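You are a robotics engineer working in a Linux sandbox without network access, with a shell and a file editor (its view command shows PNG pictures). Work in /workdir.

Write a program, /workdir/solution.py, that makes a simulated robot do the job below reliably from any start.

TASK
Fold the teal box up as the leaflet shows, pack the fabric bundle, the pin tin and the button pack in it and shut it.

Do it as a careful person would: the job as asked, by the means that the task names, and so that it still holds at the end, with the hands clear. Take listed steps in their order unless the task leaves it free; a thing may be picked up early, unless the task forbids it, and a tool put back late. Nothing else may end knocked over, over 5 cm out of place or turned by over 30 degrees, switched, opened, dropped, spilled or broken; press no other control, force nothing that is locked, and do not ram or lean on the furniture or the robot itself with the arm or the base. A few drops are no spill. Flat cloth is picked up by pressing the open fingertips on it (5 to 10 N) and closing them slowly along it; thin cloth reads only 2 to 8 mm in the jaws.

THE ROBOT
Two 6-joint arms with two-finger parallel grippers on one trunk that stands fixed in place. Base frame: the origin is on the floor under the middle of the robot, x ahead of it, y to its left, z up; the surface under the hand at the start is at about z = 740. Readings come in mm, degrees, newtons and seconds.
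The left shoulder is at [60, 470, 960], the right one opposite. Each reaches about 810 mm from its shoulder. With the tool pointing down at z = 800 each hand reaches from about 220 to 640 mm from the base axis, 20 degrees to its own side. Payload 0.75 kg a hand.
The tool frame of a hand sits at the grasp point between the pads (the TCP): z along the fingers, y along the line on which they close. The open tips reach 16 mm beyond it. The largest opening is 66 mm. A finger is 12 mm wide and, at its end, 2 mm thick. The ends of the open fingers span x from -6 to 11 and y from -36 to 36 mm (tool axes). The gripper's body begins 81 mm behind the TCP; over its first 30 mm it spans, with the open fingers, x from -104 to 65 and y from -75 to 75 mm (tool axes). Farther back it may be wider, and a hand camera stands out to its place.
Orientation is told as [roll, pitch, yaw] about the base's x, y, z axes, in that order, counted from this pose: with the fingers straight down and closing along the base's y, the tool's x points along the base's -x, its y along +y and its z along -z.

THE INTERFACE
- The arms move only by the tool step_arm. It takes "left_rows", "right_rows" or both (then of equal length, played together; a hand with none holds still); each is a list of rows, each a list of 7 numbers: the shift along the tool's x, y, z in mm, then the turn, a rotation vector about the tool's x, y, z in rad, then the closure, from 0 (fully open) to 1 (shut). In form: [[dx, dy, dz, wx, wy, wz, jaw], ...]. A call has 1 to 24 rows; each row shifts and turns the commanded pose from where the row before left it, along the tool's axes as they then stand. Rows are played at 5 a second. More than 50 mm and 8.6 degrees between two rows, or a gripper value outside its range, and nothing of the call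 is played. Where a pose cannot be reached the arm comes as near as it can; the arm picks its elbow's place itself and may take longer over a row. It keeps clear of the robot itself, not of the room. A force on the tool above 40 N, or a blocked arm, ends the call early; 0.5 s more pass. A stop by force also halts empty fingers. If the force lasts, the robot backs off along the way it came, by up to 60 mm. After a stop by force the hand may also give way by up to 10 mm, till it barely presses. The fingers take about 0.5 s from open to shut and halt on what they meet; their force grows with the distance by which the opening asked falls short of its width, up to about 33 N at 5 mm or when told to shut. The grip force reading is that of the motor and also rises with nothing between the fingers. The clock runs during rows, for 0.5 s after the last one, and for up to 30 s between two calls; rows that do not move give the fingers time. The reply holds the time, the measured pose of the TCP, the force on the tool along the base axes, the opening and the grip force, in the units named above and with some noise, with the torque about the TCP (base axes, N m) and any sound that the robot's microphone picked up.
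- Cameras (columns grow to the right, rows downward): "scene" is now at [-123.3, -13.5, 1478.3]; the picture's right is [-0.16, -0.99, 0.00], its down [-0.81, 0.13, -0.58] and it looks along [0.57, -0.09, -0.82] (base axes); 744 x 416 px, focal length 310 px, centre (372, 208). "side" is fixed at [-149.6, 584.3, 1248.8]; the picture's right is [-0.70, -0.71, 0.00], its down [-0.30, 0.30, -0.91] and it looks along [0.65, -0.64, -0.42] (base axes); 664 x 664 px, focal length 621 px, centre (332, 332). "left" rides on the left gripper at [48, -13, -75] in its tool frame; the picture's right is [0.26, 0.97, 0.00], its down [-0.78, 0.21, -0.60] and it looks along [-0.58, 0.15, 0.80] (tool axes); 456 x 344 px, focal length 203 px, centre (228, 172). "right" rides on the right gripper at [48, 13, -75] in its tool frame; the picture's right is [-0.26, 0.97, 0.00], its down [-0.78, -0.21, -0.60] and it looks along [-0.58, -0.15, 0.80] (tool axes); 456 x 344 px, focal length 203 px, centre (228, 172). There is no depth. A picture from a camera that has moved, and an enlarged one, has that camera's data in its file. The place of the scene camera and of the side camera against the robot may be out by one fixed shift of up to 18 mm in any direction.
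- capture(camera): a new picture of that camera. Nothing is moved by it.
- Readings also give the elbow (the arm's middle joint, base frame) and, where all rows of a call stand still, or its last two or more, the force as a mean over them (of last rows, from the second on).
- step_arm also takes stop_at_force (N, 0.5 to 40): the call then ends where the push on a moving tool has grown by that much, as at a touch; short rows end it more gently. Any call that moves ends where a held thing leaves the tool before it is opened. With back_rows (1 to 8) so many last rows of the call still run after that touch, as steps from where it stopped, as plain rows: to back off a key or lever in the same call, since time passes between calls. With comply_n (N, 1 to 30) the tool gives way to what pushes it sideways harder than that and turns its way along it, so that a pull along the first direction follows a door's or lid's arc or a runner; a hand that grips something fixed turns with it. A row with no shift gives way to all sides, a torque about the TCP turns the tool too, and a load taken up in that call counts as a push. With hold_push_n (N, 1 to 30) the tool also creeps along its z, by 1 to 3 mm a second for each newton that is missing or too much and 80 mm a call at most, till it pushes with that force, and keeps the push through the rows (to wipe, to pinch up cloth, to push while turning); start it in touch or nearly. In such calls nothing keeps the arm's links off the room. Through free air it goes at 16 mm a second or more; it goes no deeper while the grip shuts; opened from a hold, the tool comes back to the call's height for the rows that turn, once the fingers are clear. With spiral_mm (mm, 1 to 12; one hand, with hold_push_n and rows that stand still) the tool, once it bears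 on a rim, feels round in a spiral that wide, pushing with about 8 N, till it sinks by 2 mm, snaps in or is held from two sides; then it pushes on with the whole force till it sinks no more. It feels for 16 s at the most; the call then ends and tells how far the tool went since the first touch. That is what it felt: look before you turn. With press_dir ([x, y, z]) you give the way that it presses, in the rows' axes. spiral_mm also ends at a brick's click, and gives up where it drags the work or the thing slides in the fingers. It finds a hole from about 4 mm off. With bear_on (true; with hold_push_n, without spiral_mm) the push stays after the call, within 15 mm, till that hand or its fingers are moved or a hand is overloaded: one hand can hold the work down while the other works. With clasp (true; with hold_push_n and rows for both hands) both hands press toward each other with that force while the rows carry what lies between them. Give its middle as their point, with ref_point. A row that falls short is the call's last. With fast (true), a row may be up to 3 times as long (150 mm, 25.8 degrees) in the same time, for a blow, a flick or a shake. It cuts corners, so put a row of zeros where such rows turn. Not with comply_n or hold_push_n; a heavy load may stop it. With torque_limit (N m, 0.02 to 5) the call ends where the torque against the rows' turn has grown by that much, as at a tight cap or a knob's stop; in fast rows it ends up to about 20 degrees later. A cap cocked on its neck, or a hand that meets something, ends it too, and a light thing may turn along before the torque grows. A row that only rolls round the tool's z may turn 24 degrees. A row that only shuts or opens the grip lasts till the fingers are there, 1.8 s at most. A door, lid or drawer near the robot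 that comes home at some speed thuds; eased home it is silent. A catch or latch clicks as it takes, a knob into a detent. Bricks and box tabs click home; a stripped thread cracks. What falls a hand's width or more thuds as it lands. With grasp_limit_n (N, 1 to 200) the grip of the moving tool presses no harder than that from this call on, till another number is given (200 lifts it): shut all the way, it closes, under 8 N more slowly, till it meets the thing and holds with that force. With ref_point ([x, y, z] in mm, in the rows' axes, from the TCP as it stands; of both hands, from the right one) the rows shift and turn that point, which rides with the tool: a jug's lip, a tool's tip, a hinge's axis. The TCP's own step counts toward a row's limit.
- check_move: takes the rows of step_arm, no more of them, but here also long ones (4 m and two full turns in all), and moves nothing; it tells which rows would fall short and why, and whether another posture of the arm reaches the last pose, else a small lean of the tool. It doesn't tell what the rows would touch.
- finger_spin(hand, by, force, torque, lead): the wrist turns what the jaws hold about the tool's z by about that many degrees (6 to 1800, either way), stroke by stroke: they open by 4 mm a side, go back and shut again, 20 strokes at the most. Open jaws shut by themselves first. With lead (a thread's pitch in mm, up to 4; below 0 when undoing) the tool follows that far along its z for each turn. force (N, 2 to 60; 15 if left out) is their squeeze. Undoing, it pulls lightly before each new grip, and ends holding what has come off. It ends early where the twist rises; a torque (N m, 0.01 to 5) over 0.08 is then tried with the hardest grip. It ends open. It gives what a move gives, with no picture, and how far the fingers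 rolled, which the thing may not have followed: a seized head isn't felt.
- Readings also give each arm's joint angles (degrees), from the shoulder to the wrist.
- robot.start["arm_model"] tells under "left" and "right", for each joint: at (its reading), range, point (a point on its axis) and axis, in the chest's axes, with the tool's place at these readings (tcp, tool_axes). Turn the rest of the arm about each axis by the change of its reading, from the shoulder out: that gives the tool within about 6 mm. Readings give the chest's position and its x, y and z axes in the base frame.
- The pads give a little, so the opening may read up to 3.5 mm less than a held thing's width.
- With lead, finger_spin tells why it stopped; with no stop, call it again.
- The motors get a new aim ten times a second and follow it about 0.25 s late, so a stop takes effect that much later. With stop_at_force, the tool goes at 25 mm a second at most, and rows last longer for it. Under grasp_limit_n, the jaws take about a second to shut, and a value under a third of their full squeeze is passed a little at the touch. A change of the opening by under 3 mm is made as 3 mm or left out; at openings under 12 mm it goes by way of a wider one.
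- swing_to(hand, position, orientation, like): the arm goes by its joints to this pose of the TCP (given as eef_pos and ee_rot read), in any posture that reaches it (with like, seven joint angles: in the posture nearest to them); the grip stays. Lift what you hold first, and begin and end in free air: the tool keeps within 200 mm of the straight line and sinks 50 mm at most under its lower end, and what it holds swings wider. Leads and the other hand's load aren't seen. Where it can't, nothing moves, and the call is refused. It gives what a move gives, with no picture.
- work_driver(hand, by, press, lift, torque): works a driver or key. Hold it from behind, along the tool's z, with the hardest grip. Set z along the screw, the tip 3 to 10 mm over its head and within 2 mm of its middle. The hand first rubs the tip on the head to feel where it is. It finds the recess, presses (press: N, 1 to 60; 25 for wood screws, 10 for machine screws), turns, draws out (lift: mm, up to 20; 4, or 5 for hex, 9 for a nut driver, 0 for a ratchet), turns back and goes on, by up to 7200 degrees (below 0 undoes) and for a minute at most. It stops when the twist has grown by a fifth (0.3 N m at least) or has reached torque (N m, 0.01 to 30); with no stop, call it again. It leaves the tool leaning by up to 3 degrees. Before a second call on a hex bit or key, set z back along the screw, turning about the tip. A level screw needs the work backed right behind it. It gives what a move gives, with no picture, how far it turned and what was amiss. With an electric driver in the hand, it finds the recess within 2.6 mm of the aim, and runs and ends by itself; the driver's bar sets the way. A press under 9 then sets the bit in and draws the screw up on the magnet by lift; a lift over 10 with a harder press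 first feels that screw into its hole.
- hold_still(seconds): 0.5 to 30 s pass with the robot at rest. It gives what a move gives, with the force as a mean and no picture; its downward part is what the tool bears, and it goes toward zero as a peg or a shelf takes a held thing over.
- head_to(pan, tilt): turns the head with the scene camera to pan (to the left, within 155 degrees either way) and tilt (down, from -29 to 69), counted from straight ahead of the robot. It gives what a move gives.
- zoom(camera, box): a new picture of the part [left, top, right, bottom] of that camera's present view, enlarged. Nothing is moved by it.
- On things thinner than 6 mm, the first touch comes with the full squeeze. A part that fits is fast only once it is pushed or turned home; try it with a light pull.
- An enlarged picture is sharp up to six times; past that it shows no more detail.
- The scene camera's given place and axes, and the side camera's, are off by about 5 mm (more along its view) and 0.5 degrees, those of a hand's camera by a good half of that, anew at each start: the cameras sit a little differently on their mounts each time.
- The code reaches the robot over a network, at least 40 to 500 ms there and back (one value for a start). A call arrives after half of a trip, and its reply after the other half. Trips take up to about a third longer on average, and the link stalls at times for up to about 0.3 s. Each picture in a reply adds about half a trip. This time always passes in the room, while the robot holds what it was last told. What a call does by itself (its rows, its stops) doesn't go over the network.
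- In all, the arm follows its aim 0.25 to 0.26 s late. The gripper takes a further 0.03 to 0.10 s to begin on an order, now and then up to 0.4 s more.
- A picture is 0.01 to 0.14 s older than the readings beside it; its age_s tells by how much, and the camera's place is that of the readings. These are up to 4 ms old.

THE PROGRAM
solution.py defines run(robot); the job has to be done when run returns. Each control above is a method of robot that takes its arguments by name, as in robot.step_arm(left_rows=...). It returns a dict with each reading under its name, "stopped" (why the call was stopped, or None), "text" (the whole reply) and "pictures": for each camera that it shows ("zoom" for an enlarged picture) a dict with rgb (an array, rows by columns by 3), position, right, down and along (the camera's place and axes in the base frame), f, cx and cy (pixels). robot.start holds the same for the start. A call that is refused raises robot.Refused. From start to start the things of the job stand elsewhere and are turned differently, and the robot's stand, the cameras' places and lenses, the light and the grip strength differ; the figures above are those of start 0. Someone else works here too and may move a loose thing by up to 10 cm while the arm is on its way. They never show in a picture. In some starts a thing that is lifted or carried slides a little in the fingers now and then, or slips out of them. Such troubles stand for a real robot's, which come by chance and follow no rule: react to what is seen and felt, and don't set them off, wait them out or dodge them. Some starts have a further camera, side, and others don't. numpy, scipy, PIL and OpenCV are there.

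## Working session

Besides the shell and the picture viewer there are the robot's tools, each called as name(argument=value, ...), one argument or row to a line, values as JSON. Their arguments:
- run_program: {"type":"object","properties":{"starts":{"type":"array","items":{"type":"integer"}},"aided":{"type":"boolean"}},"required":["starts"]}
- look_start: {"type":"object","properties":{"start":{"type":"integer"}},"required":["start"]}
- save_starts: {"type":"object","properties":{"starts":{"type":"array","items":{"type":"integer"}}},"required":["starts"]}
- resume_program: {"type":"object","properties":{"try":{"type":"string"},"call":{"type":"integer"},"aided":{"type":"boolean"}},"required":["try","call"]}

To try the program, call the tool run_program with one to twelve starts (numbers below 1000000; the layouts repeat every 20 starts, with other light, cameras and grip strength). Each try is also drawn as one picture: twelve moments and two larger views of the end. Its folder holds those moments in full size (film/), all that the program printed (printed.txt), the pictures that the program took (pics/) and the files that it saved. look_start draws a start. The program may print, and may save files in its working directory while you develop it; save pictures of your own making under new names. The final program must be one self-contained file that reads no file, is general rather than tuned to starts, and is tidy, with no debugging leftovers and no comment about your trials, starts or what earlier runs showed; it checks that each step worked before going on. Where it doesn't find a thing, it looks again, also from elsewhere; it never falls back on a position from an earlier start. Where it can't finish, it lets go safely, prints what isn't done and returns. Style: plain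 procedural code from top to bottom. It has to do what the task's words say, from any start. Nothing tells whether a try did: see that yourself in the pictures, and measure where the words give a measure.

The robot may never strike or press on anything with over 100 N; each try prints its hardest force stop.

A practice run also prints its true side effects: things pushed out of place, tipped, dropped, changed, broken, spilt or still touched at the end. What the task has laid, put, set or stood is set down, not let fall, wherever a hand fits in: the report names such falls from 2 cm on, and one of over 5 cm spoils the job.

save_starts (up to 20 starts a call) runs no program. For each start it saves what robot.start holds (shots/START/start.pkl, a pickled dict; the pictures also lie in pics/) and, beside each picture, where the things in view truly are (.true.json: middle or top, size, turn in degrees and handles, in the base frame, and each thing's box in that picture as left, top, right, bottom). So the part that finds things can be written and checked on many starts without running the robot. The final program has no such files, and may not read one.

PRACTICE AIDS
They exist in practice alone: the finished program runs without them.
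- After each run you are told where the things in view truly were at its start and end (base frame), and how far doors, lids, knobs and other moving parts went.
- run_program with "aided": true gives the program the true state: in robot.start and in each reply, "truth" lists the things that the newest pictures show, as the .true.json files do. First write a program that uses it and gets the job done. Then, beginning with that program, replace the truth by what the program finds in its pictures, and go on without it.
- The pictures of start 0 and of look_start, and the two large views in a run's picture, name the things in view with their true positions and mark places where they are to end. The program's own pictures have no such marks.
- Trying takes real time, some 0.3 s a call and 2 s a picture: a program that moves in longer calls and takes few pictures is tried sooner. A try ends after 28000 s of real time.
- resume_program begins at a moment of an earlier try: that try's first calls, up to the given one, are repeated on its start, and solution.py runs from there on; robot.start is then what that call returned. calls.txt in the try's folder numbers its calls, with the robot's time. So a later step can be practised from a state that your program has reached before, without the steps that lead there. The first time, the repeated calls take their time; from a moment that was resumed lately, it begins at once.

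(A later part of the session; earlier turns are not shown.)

```bash
cd /workdir; ls; ls dev; cat mk.py; cat dev/base.py
```

```text
dev
mk.py
mont.py
pics
runs
shots
solution.py
start0
a1.py
a2.py
a3.py
a4.py
a5.py
a6.py
base.py
dbg.py
e1.py
e10.py
e11.py
e12.py
e13.py
e14.py
e15.py
e16.py
e17.py
e18.py
e19.py
e2.py
e20.py
e21.py
e22.py
e23.py
e24.py
e25.py
e26.py
e3.py
e4.py
e5.py
e6.py
e7.py
e8.py
e9.py
fake.py
fold.py
g1.py
g2.py
g3.py
g4.py
geo.py
kin.py
lib0.py
look.py
rect.py
t1.py
track.py
vis.py
#!/usr/bin/env python3
"""mk.py exp.py [run call] : builds solution.py from dev parts; with run+call embeds that checkpoint (resume(r) restores it)"""
import sys,base64,glob,pickle,os,zlib
parts=[p for p in ('base','look','track','fold','pack') if os.path.exists(f'dev/{p}.py')]
s=''.join(open(f'dev/{p}.py').read() for p in parts)+open('dev/dbg.py').read()
if len(sys.argv)>2:
    f=glob.glob(f'runs/{sys.argv[2]}*/ck{sys.argv[3]}.pkl')[0]; st=pickle.load(open(f,'rb'))
    for k,v in list(st.items()):
        if k.endswith(' view'): st[k]=dict(v,rgb=v['rgb']*0)
    st.pop('dcam',None)
    import numpy as np
    for h in('left','right'): st[h]['push']=np.r_[st[h]['push'],0,0,0][:6]
    s+=f'''
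CK={base64.b64encode(zlib.compress(pickle.dumps(st)))!r}
def resume(r):
    global robot
    import base64,zlib
    robot=Counting(r); NC[0]={sys.argv[3]}; state.update(pickle.loads(zlib.decompress(base64.b64decode(CK)))); state['outline']=outline_map()
'''
    print(f)
open('solution.py','w').write(s+open(sys.argv[1]).read())
import re

import numpy as np
import cv2
from scipy import ndimage
from scipy.optimize import least_squares
from scipy.spatial.transform import Rotation

HANDS = ("left", "right")
TABLE = 740.0
DOWN = np.diag([-1.0, 1.0, -1.0])

robot = None
state = {}


class Trouble(Exception):
    pass


# ---------------------------------------------------------------- small geometry

def turn(v):
    return cv2.Rodrigues(np.asarray(v, float))[0]


def turn_of(R):
    return Rotation.from_matrix(R).as_rotvec()


def rx(a):
    c, s = np.cos(a), np.sin(a)
    return np.array([[1, 0, 0], [0, c, -s], [0, s, c]])


def ry(a):
    c, s = np.cos(a), np.sin(a)
    return np.array([[c, 0, s], [0, 1, 0], [-s, 0, c]])


def rz(a):
    c, s = np.cos(a), np.sin(a)
    return np.array([[c, -s, 0], [s, c, 0], [0, 0, 1]])


def unit(v):
    v = np.asarray(v, float)
    return v / np.linalg.norm(v)


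def wrap(a):
    return (a + np.pi) % (2 * np.pi) - np.pi


def sind(a):
    return np.sin(np.radians(a))


def cosd(a):
    return np.cos(np.radians(a))


# ---------------------------------------------------------------- arm model

SHOULDER = {"left": np.array([60.0, 470.0, 960.0]), "right": np.array([60.0, -470.0, 960.0])}
UPPER_ARM = np.array([59.55, 0.0, 300.0])
FOREARM = 300.0
HAND = 199.7
FLANGE = np.array([[0, 0, 1.0], [0, 1, 0], [-1, 0, 0]])
TIP = np.array([3.0, 0.0, 16.0])
OPENING = 66.0
STIFFNESS = np.array([43, 265, 227, 10.4, 37, 10.4])
LIMITS = np.radians([[-175, -104, 2, -175, -105, -175], [175, 70, 178, 175, 126, 175]])


def chain(hand, q):
    """Elbow, wrist, TCP and tool axes for the joint angles q."""
    upper = rz(q[0]) @ ry(q[1])
    elbow = SHOULDER[hand] + upper @ UPPER_ARM
    fore = upper @ ry(q[2] - np.pi / 2)
    wrist = elbow + FOREARM * fore[:, 0]
    R = fore @ rx(q[3]) @ ry(q[4]) @ rx(q[5]) @ FLANGE
    return elbow, wrist, wrist + HAND * R[:, 2], R


def push_lead(hand, q, push):
    """How far the aim must lead each joint for the fingertips to push with a force and a torque (N, N mm)."""
    elbow, wrist, p, R = chain(hand, q)
    p = p + R @ TIP
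    across = rz(q[0])[:, 1]
    fore = unit(wrist - elbow)
    joints = [(SHOULDER[hand], [0, 0, 1]), (SHOULDER[hand], across), (elbow, across), (wrist, fore),
              (wrist, turn(fore * q[3]) @ across), (wrist, R[:, 2])]
    return np.array([(np.cross(p - at, push[:3]) + push[3:]) @ axis for at, axis in joints]) / 1000 / STIFFNESS


def joints_for(hand, p, R, like):
    """Joint angles of a TCP pose, in the wrist posture nearest to `like`; None if out of reach."""
    w = p - HAND * R[:, 2] - SHOULDER[hand]
    out = np.hypot(w[0], w[1])
    d = np.hypot(out, w[2])
    a = np.linalg.norm(UPPER_ARM)
    if d > a + FOREARM - 0.01:
        return None
    q0 = np.arctan2(w[1], w[0])
    rise = np.arctan2(w[2], out)
    q1 = np.pi / 2 - rise - np.arccos((a * a + d * d - FOREARM ** 2) / (2 * a * d)) - np.arctan2(UPPER_ARM[0], UPPER_ARM[2])
    dip = np.arccos((FOREARM ** 2 + d * d - a * a) / (2 * FOREARM * d)) - rise
    M = (rz(q0) @ ry(dip)).T @ R @ FLANGE.T
    wrist = np.array([np.arctan2(M[1, 0], -M[2, 0]), np.arccos(np.clip(M[0, 0], -1, 1)), np.arctan2(M[0, 1], M[0, 2])])
    both = [like[3:] + wrap(w - like[3:]) for w in (wrist, wrist * [1, -1, 1] + [np.pi, 0, np.pi])]
    return np.r_[q0, q1, dip - q1 + np.pi / 2, min(both, key=lambda w: np.abs(w - like[3:]).sum())]


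def read_pose(hand, reply):
    R = Rotation.from_euler("xyz", reply[hand + "_ee_rot"], degrees=True).as_matrix() @ DOWN
    return np.array(reply[hand + "_eef_pos"], float), R


def read_joints(hand, reply):
    mirror = [-1, 1, 1, 1, 1, 1] if hand == "left" else [1, 1, 1, 1, 1, 1]
    told = np.radians(np.array(reply[hand + "_joint angles"])[[0, 1, 3, 4, 5, 6]]) * mirror
    if hand == "left":
        told[[3, 5]] *= -1
    q = joints_for(hand, *read_pose(hand, reply), told)
    return told if q is None or abs(told[4]) < 0.1 else q


def tip_pose(hand, q):
    """Where the point between the fingertips truly is at the read joint angles q."""
    arm = state[hand]
    _, _, p, R = chain(hand, q + arm["offset"])
    return p + arm["shift"] + R @ TIP, R


def tip_joints(hand, p, R, like):
    arm = state[hand]
    q = joints_for(hand, p - arm["shift"] - R @ TIP, R, like + arm["offset"])
    return None if q is None else q - arm["offset"]


def tip(hand):
    return tip_pose(hand, state[hand]["q"])


def joint_load(hand, q):
    """Share of its usual gravity load that each joint bears; friction grows with it."""
    elbow, wrist, p, _ = chain(hand, q)
    out = np.array([np.cos(q[0]), np.sin(q[0]), 0])
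    e, w, g = ((x - SHOULDER[hand]) @ out for x in (elbow, wrist, (wrist + p) / 2))
    shoulder = (0.85 * e + 0.45 * w + 0.9 * g) / 815
    bend = (0.45 * (w - e) + 0.9 * (g - e)) / 365
    return np.array([1, 0.25 + 0.75 * shoulder, 0.25 + 0.75 * bend, 1, 1, 1])


# ---------------------------------------------------------------- moving

def begin(the_robot):
    global robot
    robot = the_robot
    state["reply"] = robot.start
    for hand in HANDS:
        q = read_joints(hand, robot.start)
        state[hand] = dict(q=q, goal=q, aim=read_pose(hand, robot.start), way=np.zeros(6), trim=np.zeros(6), gap=OPENING, push=np.zeros(6),
                           lag=np.radians([[0.18, 0.8, 0.55, 0.0, 0.48, 0.3], [-0.18, -1.3, -0.85, -0.5, -0.48, 0.0]]),
                           offset=np.zeros(6), shift=np.zeros(3), mount=np.zeros(6))


def note(reply):
    state["reply"] = reply
    for hand in HANDS:
        state[hand]["q"] = read_joints(hand, reply)


def joint_lead(hand, q, way):
    """How far the aim must lead each joint to overcome its friction."""
    lag = state[hand]["lag"]
    return (lag.mean(0) + way * (lag[0] - lag[1]) / 2) * joint_load(hand, q)


def row_to(hand, q, gap, push):
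    """The row that takes the aim to where the joints come to stand at q."""
    arm = state[hand]
    way = np.clip(arm["way"] + (q - arm["goal"]) / np.radians([0.1, 0.15, 0.25, 0.3, 0.3, 0.3]), -1, 1)
    arm["trim"] = arm["trim"] * np.clip(1 - np.abs(way - arm["way"]), 0, 1) * np.exp(-np.abs(q - arm["goal"]) / 0.2)
    arm.update(way=way, goal=q, gap=gap, push=push)
    _, _, p, R = chain(hand, q + joint_lead(hand, q, way) + push_lead(hand, q, push) + arm["trim"])
    p0, R0 = arm["aim"]
    arm["aim"] = (p, R)
    return np.r_[R0.T @ (p - p0), turn_of(R0.T @ R), np.clip(1 - gap / OPENING, 0, 1)]


def split_row(row, n):
    step = turn(row[3:6] / n)
    rows, shift = [], row[:3] / n
    for _ in range(n):
        rows.append([float(x) for x in np.r_[shift, row[3:6] / n, row[6]]])
        shift = step.T @ shift
    return rows


def take_up(hand):
    """After a call that ended early: goes on from where the hand stands."""
    state[hand].update(goal=state[hand]["q"], aim=read_pose(hand, state["reply"]), way=np.zeros(6), trim=np.zeros(6), push=np.zeros(6))


def play(tracks, **options):
    """Plays lists of (joint angles, finger gap, push), of equal length for both hands; returns why it ended early."""
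    rows, owner = {hand: [] for hand in tracks}, []
    for index, points in enumerate(zip(*tracks.values())):
        long = [row_to(hand, *point) for hand, point in zip(tracks, points)]
        n = max(1 + int(max(np.linalg.norm(r[:3]) / 49, np.linalg.norm(r[3:6]) / 0.148)) for r in long)
        owner += [index] * n
        for hand, row in zip(tracks, long):
            rows[hand] += split_row(row, n)
    for k in range(0, len(owner), 24):
        note(robot.step_arm(**{hand + "_rows": rows[hand][k:k + 24] for hand in rows}, **options))
        short = [key + str(value) for key, value in state["reply"].items() if "out of reach" in key]
        stopped = state["reply"]["stopped"] or (short[0] if short else None)
        if stopped:
            for hand in tracks:
                take_up(hand)
            row = re.search(r"row (\d+)", stopped)
            if "left the tool" in stopped and not state.get("carrying"):
                rest = owner[min(k + int(row.group(1)), len(owner) - 1)] if row else owner[-1]
                return play({hand: track[rest:] for hand, track in tracks.items()}, **options)
            return stopped
    return None


def goal(hand):
    return (*tip_pose(hand, state[hand]["goal"]), state[hand]["gap"], state[hand]["push"])


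def lay_out(paths, speed, swivel):
    """Joint tracks along straight lines through the stations (tip point, tool axes, finger gap)."""
    last = {hand: goal(hand) for hand in paths}
    q = {hand: state[hand]["goal"] for hand in paths}
    tracks = {hand: [] for hand in paths}
    for k in range(max(map(len, paths.values()))):
        ends = {hand: path[min(k, len(path) - 1)] for hand, path in paths.items()}
        ends = {hand: (*end[:3], np.concatenate([*end[3:], np.zeros(6)])[:6]) for hand, end in ends.items()}
        twist = {hand: turn_of(last[hand][1].T @ ends[hand][1]) for hand in paths}
        n = max(1 + int(max(np.linalg.norm(ends[h][0] - last[h][0]) / speed, np.linalg.norm(twist[h]) / np.radians(swivel),
                            np.linalg.norm((ends[h][3] - last[h][3])[:3]) / 4)) for h in paths)
        for hand in paths:
            (p0, R0, g0, f0), (p1, _, g1, f1) = last[hand], ends[hand]
            for s in np.arange(1, n + 1) / n:
                q[hand] = tip_joints(hand, p0 + s * (p1 - p0), R0 @ turn(s * twist[hand]), q[hand])
                if q[hand] is None or (q[hand] < LIMITS[0]).any() or (q[hand] > LIMITS[1]).any():
                    raise Trouble(f"the {hand} hand can't reach {np.round(p1)}")
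                tracks[hand].append((q[hand], g0 + s * (g1 - g0), f0 + s * (f1 - f0)))
        last = ends
    return tracks


def learn_friction(hand):
    arm = state[hand]
    aim = joints_for(hand, *arm["aim"], arm["q"])
    if aim is None:
        return
    seen = (aim - arm["q"]) / joint_load(hand, arm["q"])
    for j in range(6):
        if abs(arm["way"][j]) == 1:
            side = int(arm["way"][j] < 0)
            arm["lag"][side, j] += 0.3 * np.clip(seen[j] - arm["lag"][side, j], -0.012, 0.012)


def settle(hands, within=1.0, tries=4):
    """Corrects the aim in free air until the fingertips stand where they should."""
    for _ in range(tries):
        tracks = {}
        for hand in hands:
            arm = state[hand]
            if np.linalg.norm(tip(hand)[0] - goal(hand)[0]) <= within:
                continue
            miss = arm["goal"] - arm["q"]
            acts = np.abs(miss) > np.radians([0.04, 0.04, 0.06, 0.12, 0.12, 0.5])
            same = miss * arm["way"] > 0
            before = joint_lead(hand, arm["goal"], arm["way"])
            arm["way"] = np.where(acts, np.sign(miss), arm["way"])
            change = joint_lead(hand, arm["goal"], arm["way"]) - before
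            arm["trim"] = np.where(acts, np.where(same, arm["trim"] + miss - change, -0.12 * change), arm["trim"])
            tracks[hand] = [(arm["goal"], arm["gap"], arm["push"])] * 2
        if not tracks:
            return
        play(tracks)


def posture(hand, p, R):
    """The usual joint angles for a pose of the fingertips; None if there are none."""
    q = tip_joints(hand, p, R, np.radians([0, 0, 0, 0, 60, 0]))
    if q is not None and q[4] < 0 and abs(q[3]) > np.pi / 3:
        q = tip_joints(hand, p, R, q * [1, 1, 1, 1, -1, 1] + [0, 0, 0, np.pi, 0, np.pi])
    if q is not None:
        q = wrap(q)
    return None if q is None or (q < LIMITS[0]).any() or (q > LIMITS[1]).any() else q


def lay_out_by_joints(paths, speed):
    """Joint tracks that go from station to station with all joints turning evenly."""
    last = {hand: (state[hand]["goal"], state[hand]["gap"]) for hand in paths}
    tracks = {hand: [] for hand in paths}
    for k in range(max(map(len, paths.values()))):
        ends = {}
        for hand, path in paths.items():
            p, R, gap = path[min(k, len(path) - 1)][:3]
            ends[hand] = (posture(hand, p, R), gap)
            if ends[hand][0] is None:
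                raise Trouble(f"the {hand} hand can't reach {np.round(p)}")
        n = max(1 + int(max(np.linalg.norm(tip_pose(h, ends[h][0])[0] - tip_pose(h, last[h][0])[0]) / speed,
                            np.abs(ends[h][0] - last[h][0]).max() / 0.14)) for h in paths)
        for hand in paths:
            (q0, g0), (q1, g1) = last[hand], ends[hand]
            tracks[hand] += [(q0 + s * (q1 - q0), g0 + s * (g1 - g0), np.zeros(6)) for s in np.arange(1, n + 1) / n]
        last = ends
    return tracks


def move(speed=35, swivel=7, within=None, swing=False, **paths):
    options = {k: paths.pop(k) for k in list(paths) if k not in HANDS}
    paths = {hand: path if isinstance(path, list) else [path] for hand, path in paths.items()}
    tracks = lay_out_by_joints(paths, speed) if swing else lay_out(paths, speed, swivel)
    if within:
        for track in tracks.values():
            track.append(track[-1])
    stopped = play(tracks, **options)
    if stopped:
        raise Trouble(stopped)
    if within:
        for hand in paths:
            learn_friction(hand)
        settle(list(paths), within)


def axes(along, across):
    """Tool axes with the fingers along `along` and closing as nearly as can be along `across`."""
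    z = unit(along)
    y = unit(np.asarray(across, float) - z * (z @ across))
    return np.array([np.cross(y, z), y, z]).T



def leaning(hand, p, lean, roll=0):
    """Tool axes at p whose top leans toward the hand's own shoulder, rolled about the fingers."""
    heading = np.arctan2(*(p - SHOULDER[hand])[1::-1])
    return rz(heading) @ ry(np.radians(-lean)) @ DOWN @ rz(np.radians(roll))


def wrist_reach(hand, p, R):
    return np.linalg.norm(p - (HAND + TIP[2]) * R[:, 2] - SHOULDER[hand])


def felt_force(hand):
    """The force at the fingertips that explains best why the joints fall short of their goal."""
    arm = state[hand]
    leads = np.array([push_lead(hand, arm["goal"], f) for f in np.eye(6)[:3]]).T
    return np.r_[np.linalg.lstsq(leads, arm["goal"] - arm["q"], rcond=None)[0], 0, 0, 0]
```

```bash
cd /workdir; cat dev/look.py
```

```text
# ---------------------------------------------------------------- the blank and the cameras

CARD = 3.0
HALF_OUTLINE = [(0, -193), (27, -193), (29.3, -196.3), (60.3, -196.3), (63, -193), (75.7, -193), (78.6, -138.7), (83, -138.7),
                (83, -86.6), (85, -86.6), (85, -143), (120.3, -143), (130.3, -123), (130.3, -84), (132.5, -84), (132.5, 83.7),
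                (130.3, 83.7), (130.3, 121.4), (120.3, 141.7), (85, 141.7), (85, 84), (81.5, 84), (81.5, 137.8), (77.2, 137.8),
                (77.2, 143.6), (84, 145.2), (91.8, 149), (103.3, 161.3), (111.8, 175), (120, 191.6), (120, 277.4), (78, 293.8),
                (77.5, 301.5), (72.3, 301.5), (60.7, 343.8), (0, 343.8)]
SLOT = [(26.4, -82.4), (63.1, -82.4), (63.1, -77.8), (26.4, -77.8)]
MAP_CORNER = np.array([-240.0, -300.0])
MAP_SCALE = 3


def outline_map():
    """Signed distance to the flat blank's outline, on a grid in the blank's own frame."""
    inside = np.zeros((750 * MAP_SCALE, 480 * MAP_SCALE), np.uint8)
    for shape, value in ((HALF_OUTLINE, 1), (SLOT, 0)):
        for side in (1, -1):
            corners = (np.array(shape) * [side, 1] - MAP_CORNER) * MAP_SCALE
            cv2.fillPoly(inside, [np.round(corners * 16).astype(np.int32)], value, shift=4)
    return (cv2.distanceTransform(1 - inside, cv2.DIST_L2, 5) - cv2.distanceTransform(inside, cv2.DIST_L2, 5)) / MAP_SCALE


def off_outline(xy):
    grid = (xy - MAP_CORNER) * MAP_SCALE
    return ndimage.map_coordinates(state["outline"], [grid[..., 1], grid[..., 0]], order=1, mode="nearest")


def camera_pose(name, picture, q=None):
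    """Place and axes (right, down, along) of a picture's camera, corrected by the calibration."""
    at = np.array(picture["position"], float)
    A = Rotation.from_matrix(np.array([picture["right"], picture["down"], picture["along"]], float).T).as_matrix()
    if name == "scene":
        return at + state["scene"][:3], A @ turn(state["scene"][3:])
    q = state[name]["q"] if q is None else q
    _, _, told, T = chain(name, q)
    p, R = tip_pose(name, q)
    mount = state[name]["mount"]
    return p + R @ (T.T @ (at - told) + mount[:3] - TIP), R @ turn(mount[3:]) @ T.T @ A


def take(name, around=None, radius=None):
    """A picture with its calibrated camera; enlarged to the ball of `radius` about `around` if given."""
    if around is None:
        picture = robot.capture(camera=name)["pictures"][name]
        state[name + " view"] = dict(picture, q=state[name]["q"] if name in HANDS else None)
    else:
        whole = dict(state[name + " view"])
        whole["at"], whole["axes"] = camera_pose(name, whole, whole.get("q"))
        if name in HANDS:
            (p0, R0), (p1, R1) = tip_pose(name, whole["q"]), tip(name)
            whole["at"], whole["axes"] = p1 + R1 @ R0.T @ (whole["at"] - p0), R1 @ R0.T @ whole["axes"]
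        height, width = whole["rgb"].shape[:2]
        half = min(max(radius * whole["f"] / np.linalg.norm(around - whole["at"]), height / 12), height / 2)
        half = np.array([half * width / height, half])
        middle = np.clip(project(whole, around), half, [width, height] - half)
        picture = robot.zoom(camera=name, box=[int(x) for x in np.r_[middle - half, middle + half]])["pictures"]["zoom"]
    picture = dict(picture, name=name)
    picture["at"], picture["axes"] = camera_pose(name, picture)
    return picture


def project(picture, points):
    local = (np.asarray(points, float) - picture["at"]) @ picture["axes"]
    return local[..., :2] / local[..., 2:] * picture["f"] + [picture["cx"], picture["cy"]]


def sight_lines(picture, pixels):
    flat = (np.asarray(pixels, float) - [picture["cx"], picture["cy"]]) / picture["f"]
    return np.concatenate([flat, np.ones_like(flat[..., :1])], -1)


def on_level(picture, pixels, z):
    lines = sight_lines(picture, pixels) @ picture["axes"].T
    return picture["at"] + lines * (z - picture["at"][2]) / np.minimum(lines[..., 2:], -1e-3)


def teal_mask(picture):
    rgb = cv2.GaussianBlur(picture["rgb"].astype(np.float32), (0, 0), 0.7)
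    r, g, b = np.moveaxis(rgb, 2, 0)
    return (((g + b) / 2 - r) / (rgb.mean(2) + 20) > 0.25) & (g > 0.85 * b) & (b > 0.7 * g), rgb


def blank_edge(picture):
    """Sub-pixel points where the large teal patches border on something light."""
    mask, rgb = teal_mask(picture)
    count, labels, stats, _ = cv2.connectedComponentsWithStats(mask.astype(np.uint8))
    if count < 2:
        return np.zeros((0, 2)), mask
    mask = np.isin(labels, 1 + np.flatnonzero(stats[1:, 4] > 0.15 * stats[1:, 4].max()))
    contours, _ = cv2.findContours(mask.astype(np.uint8), cv2.RETR_LIST, cv2.CHAIN_APPROX_NONE)
    points = np.concatenate(contours)[:, 0]
    points = points[(points > 5).all(1) & (points < np.array(mask.shape[::-1]) - 6).all(1)]
    dy, dx = np.gradient(cv2.GaussianBlur(mask.astype(np.float32), (0, 0), 1.5))
    outward = -np.c_[dx[points[:, 1], points[:, 0]], dy[points[:, 1], points[:, 0]]]
    outward /= np.linalg.norm(outward, axis=1, keepdims=True) + 1e-9
    steps = np.arange(-4, 4.1, 0.5)
    across = points[:, None] + outward[:, None] * steps[:, None]
    r, g, b = (ndimage.map_coordinates(rgb[..., k], [across[..., 1], across[..., 0]], order=1) for k in range(3))
    teal = (g + b) / 2 - r
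    clear = (r[:, -1] > 0.9 * g[:, 0]) & (teal[:, 0] - teal[:, -1] > 12)
    share = np.clip((teal - teal[:, -1:]) / np.maximum(teal[:, :1] - teal[:, -1:], 1), 0, 1)
    return (points + outward * (steps[0] + 0.5 * (share.sum(1) - 0.5))[:, None])[clear] + 0.5, mask


def slope(function, x, step):
    return np.array([(function(x + d) - function(x - d)) / (2 * step) for d in np.eye(len(x)) * step]).T


def robust_fit(function, x, scales):
    for scale in scales:
        fit = least_squares(function, x, lambda x: slope(function, x, 0.3), loss="cauchy", f_scale=scale, max_nfev=30)
        x = fit.x
    return fit


def find_blank(picture):
    """Middle of the floor panel and turn (x, y, angle) of the flat blank, or None."""
    pixels, mask = blank_edge(picture)
    if len(pixels) < 150:
        return None
    edge = on_level(picture, pixels[::max(1, len(pixels) // 400)], TABLE + CARD)[:, :2]
    middle = np.median(on_level(picture, np.argwhere(mask)[::20, ::-1], TABLE + CARD)[:, :2], 0)

    def misses(x):
        return off_outline((edge - x[:2]) @ rz(x[2] / 200)[:2, :2])

    guesses = [np.r_[middle + [dx, dy] - rz(a)[:2, 1] * 70, a * 200]
               for a in np.radians(np.arange(0, 360, 6)) for dx in range(-60, 61, 20) for dy in range(-60, 61, 20)]
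    guesses.sort(key=lambda x: np.minimum(np.abs(misses(x)), 15).mean())
    fit = min((robust_fit(misses, x, (8, 2)) for x in guesses[:5]), key=lambda fit: fit.cost)
    return fit.x / [1, 1, 200] if np.mean(np.abs(fit.fun) < 8) > 0.7 else None


def blank_frame(place):
    return np.array([place[0], place[1], TABLE]), rz(place[2])


def camera_over_blank(picture, place):
    """The camera's pose in the blank's frame, from the outline, with its weights; None if unclear."""
    pixels, _ = blank_edge(picture)
    if len(pixels) < 120:
        return None
    lines = sight_lines(picture, pixels[::max(1, len(pixels) // 500)])
    origin, B = blank_frame(place)
    at, A = B.T @ (picture["at"] - origin), B.T @ picture["axes"]

    def misses(x):
        rays = lines @ (turn(x[3:] / 200) @ A).T
        depth = (CARD - at[2] - x[2]) / np.minimum(rays[:, 2], -0.05)
        return np.r_[off_outline((at + x[:3] + rays * depth[:, None])[:, :2]) * picture["f"] / depth, 0.03 * x]

    for start in [np.zeros(6)] + list(np.eye(6)[3:] * 20) + list(np.eye(6)[3:] * -20):
        fit = robust_fit(misses, start, (10, 3, 0.7))
        if np.mean(np.abs(fit.fun[:-6]) < 1.2) > 0.78:
            spread = 4 * np.linalg.inv(fit.jac.T @ fit.jac) + 0.09 * np.eye(6)
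            return at + fit.x[:3], turn(fit.x[3:] / 200) @ A, np.linalg.cholesky(np.linalg.inv(spread)).T
    return None


def set_calibration(x):
    """Unpacks the calibration numbers, each in units of its expected size."""
    state["scene"] = x[:6] * np.r_[[12] * 3, [0.009] * 3]
    for hand, y in zip(HANDS, x[6:36].reshape(2, 15)):
        offset = y[:6] * np.radians([1, 0.4, 0.4, 4, 4, 5])
        ahead = np.radians([0, 10, 110, 0, 60, 0])
        shift = chain(hand, ahead)[2] - chain(hand, ahead + offset)[2] + 2.5 * y[6:9]
        state[hand].update(offset=offset, shift=shift, mount=y[9:] * np.r_[[3] * 3, [0.005] * 3])


def fit_calibration(views, places):
    """Joint offsets, camera mounts and the blank's places that agree best with all views."""
    def misses(x):
        set_calibration(x[:36])
        out = [x[:36]]
        for name, picture, q, index, (at, A, weights) in views:
            origin, B = blank_frame(x[36:].reshape(-1, 3)[index] / [1, 1, 200])
            p, R = camera_pose(name, picture, q)
            out.append(weights @ np.r_[B.T @ (p - origin) - at, 200 * turn_of(B.T @ R @ A.T)])
        return np.concatenate(out)

    x = np.r_[state["calibration"], (np.array(places) * [1, 1, 200]).ravel()]
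    fit = least_squares(misses, x, loss="soft_l1", f_scale=3, max_nfev=12)
    state["calibration"] = fit.x[:36]
    set_calibration(fit.x[:36])
    return list(fit.x[36:].reshape(-1, 3) / [1, 1, 200]), np.sqrt(np.mean(fit.fun[36:] ** 2))


def rest_station(hand):
    return np.array([330.0, 400.0 if hand == "left" else -400.0, 980.0]), DOWN, OPENING


def look_for_blank():
    for _ in range(3):
        place = find_blank(take("scene"))
        if place is not None:
            origin, B = blank_frame(place)
            picture = take("scene", origin + B @ [0, 70, 0], 210)
            seen = camera_over_blank(picture, place)
            if seen:
                return place, picture, seen
        move(**{hand: (rest_station(hand)[0] + [-40, 100 if hand == "left" else -100, 0], DOWN, OPENING) for hand in HANDS})
    raise Trouble("the flat box isn't to be seen")


def survey_stations(hand, place):
    """Poses of varied lean and roll from which the hand's camera sees much of the blank's outline."""
    origin, B = blank_frame(place)
    side = 1 if hand == "left" else -1
    stations = []
    for out, across, roll, height, shift in ((10, 0, 0, 230, 0), (25, 25, -50, 150, -50), (15, 0, -115, 130, 40), (25, -25, -50, 110, 70),
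                                             (10, -30, 0, 90, 0), (-5, 0, 50, 120, 60), (15, 0, 115, 110, -30), (30, 22, 50, 130, 0)):
        target = origin + B @ [0, shift - 30 * side, 0]
        heading = np.arctan2(*(target - SHOULDER[hand])[1::-1])
        R = rz(heading) @ ry(np.radians(-out)) @ rx(np.radians(across)) @ DOWN @ rz(np.radians(roll) * side)
        view = R @ [-0.45, 0, 0.89]
        p = target + view * height / view[2]
        p[0] = max(p[0], 300)
        back = unit((SHOULDER[hand] - p) * [1, 1, 0])
        while np.linalg.norm(p - (HAND + TIP[2]) * R[:, 2] - SHOULDER[hand]) > 565:
            p = p + 10 * back
        if posture(hand, p, R) is not None:
            stations.append((p, R, OPENING))
    return stations


SPOT = np.array([405.0, -25.0, np.radians(195)])


def off_spot(place):
    return max(np.linalg.norm((place - SPOT)[:2]), 200 * abs(wrap(place[2] - SPOT[2])))


def drag_blank(place):
    """Presses on the blank with both hands and slides it toward the spot where it is folded."""
    origin, B = blank_frame(place)
    spots = [np.array([x, y, CARD]) for y in (-140, -100, -60, -20) for x in (0, -40, 40)]
    spots = [s for s in spots if (origin + B @ s)[0] > 300 and np.linalg.norm((origin + B @ s - SHOULDER["left"])[:2]) < 705]
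    points = {"left": spots[0], "right": [-20, 220, CARD]} if spots else {"right": [0, 70, CARD]}
    step = np.r_[(SPOT - place)[:2], wrap(SPOT[2] - place[2]) if spots else 0]

    def at(hand, share):
        origin, B = blank_frame(place + share * step)
        return origin + B @ points[hand]

    def tool(hand, share):
        p = at(hand, share)
        lean = next((a for a in range(10, 36, 5) if wrist_reach(hand, p, leaning(hand, p, a)) < 560), 35)
        return leaning(hand, p, lean)

    move(**{hand: (at(hand, 0) + [0, 0, 60], tool(hand, 0), 8) for hand in points}, swing=True, within=4)
    move(**{hand: (at(hand, 0) - [0, 0, 9], tool(hand, 0), 8) for hand in points}, speed=10)
    high = {hand: [0, 0, tip(hand)[0][2] - TABLE - CARD] for hand in points}
    push = np.array([0, 0, -4.0])
    move(**{hand: [(at(hand, s) + high[hand], tool(hand, s), 8, push) for s in np.linspace(0, 1, 4)] for hand in points}, speed=10)
    for _ in range(2):
        move(**{hand: (*goal(hand)[:3], goal(hand)[3] + np.clip(felt_force(hand), -2, 2) * [1, 1, 0, 0, 0, 0]) for hand in points})
    move(**{hand: [(tip(hand)[0] + [0, 0, z], tool(hand, 1), 8) for z in (10, 90)] for hand in points}, speed=20)
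    move(**{hand: rest_station(hand) for hand in HANDS}, speed=45, swing=True)


def bring_to_spot(within):
    for _ in range(4):
        place, picture, seen = look_for_blank()
        if off_spot(place) < within:
            return place, picture, seen
        drag_blank(place)
    raise Trouble("the flat box can't be slid to where both hands reach it")


def calibrate():
    """Finds the blank and, with it as the target, the true geometry of both arms and the cameras."""
    state["outline"] = outline_map()
    state["calibration"] = np.zeros(36)
    set_calibration(state["calibration"])
    move(**{hand: rest_station(hand) for hand in HANDS}, within=5)
    note(robot.head_to(pan=0, tilt=54))
    place, picture, seen = bring_to_spot(25)
    places, views = [place], [("scene", picture, None, 0, seen)]
    for hand in HANDS:
        for _ in range(3):
            found = []
            for station in survey_stations(hand, places[-1]):
                move(**{hand: station}, speed=45, within=50, swing=True)
                picture = take(hand)
                seen = camera_over_blank(picture, places[-1])
                if seen:
                    found.append((hand, picture, state[hand]["q"], len(places) - 1, seen))
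                    if len(found) in (1, 3):
                        places, _ = fit_calibration(views + found, places)
            move(**{hand: rest_station(hand)}, speed=45, swing=True)
            place, picture, seen = look_for_blank()
            if np.linalg.norm((place - places[-1])[:2]) < 4 and abs(wrap(place[2] - places[-1][2])) < 0.02 and len(found) >= 5:
                views += found
                break
            places.append(place)
            views.append(("scene", picture, None, len(places) - 1, seen))
        else:
            raise Trouble(f"the {hand} arm can't be calibrated")
        places, miss = fit_calibration(views, places)
    state["box"] = blank_frame(bring_to_spot(10)[0])
    return miss, len(views)
```

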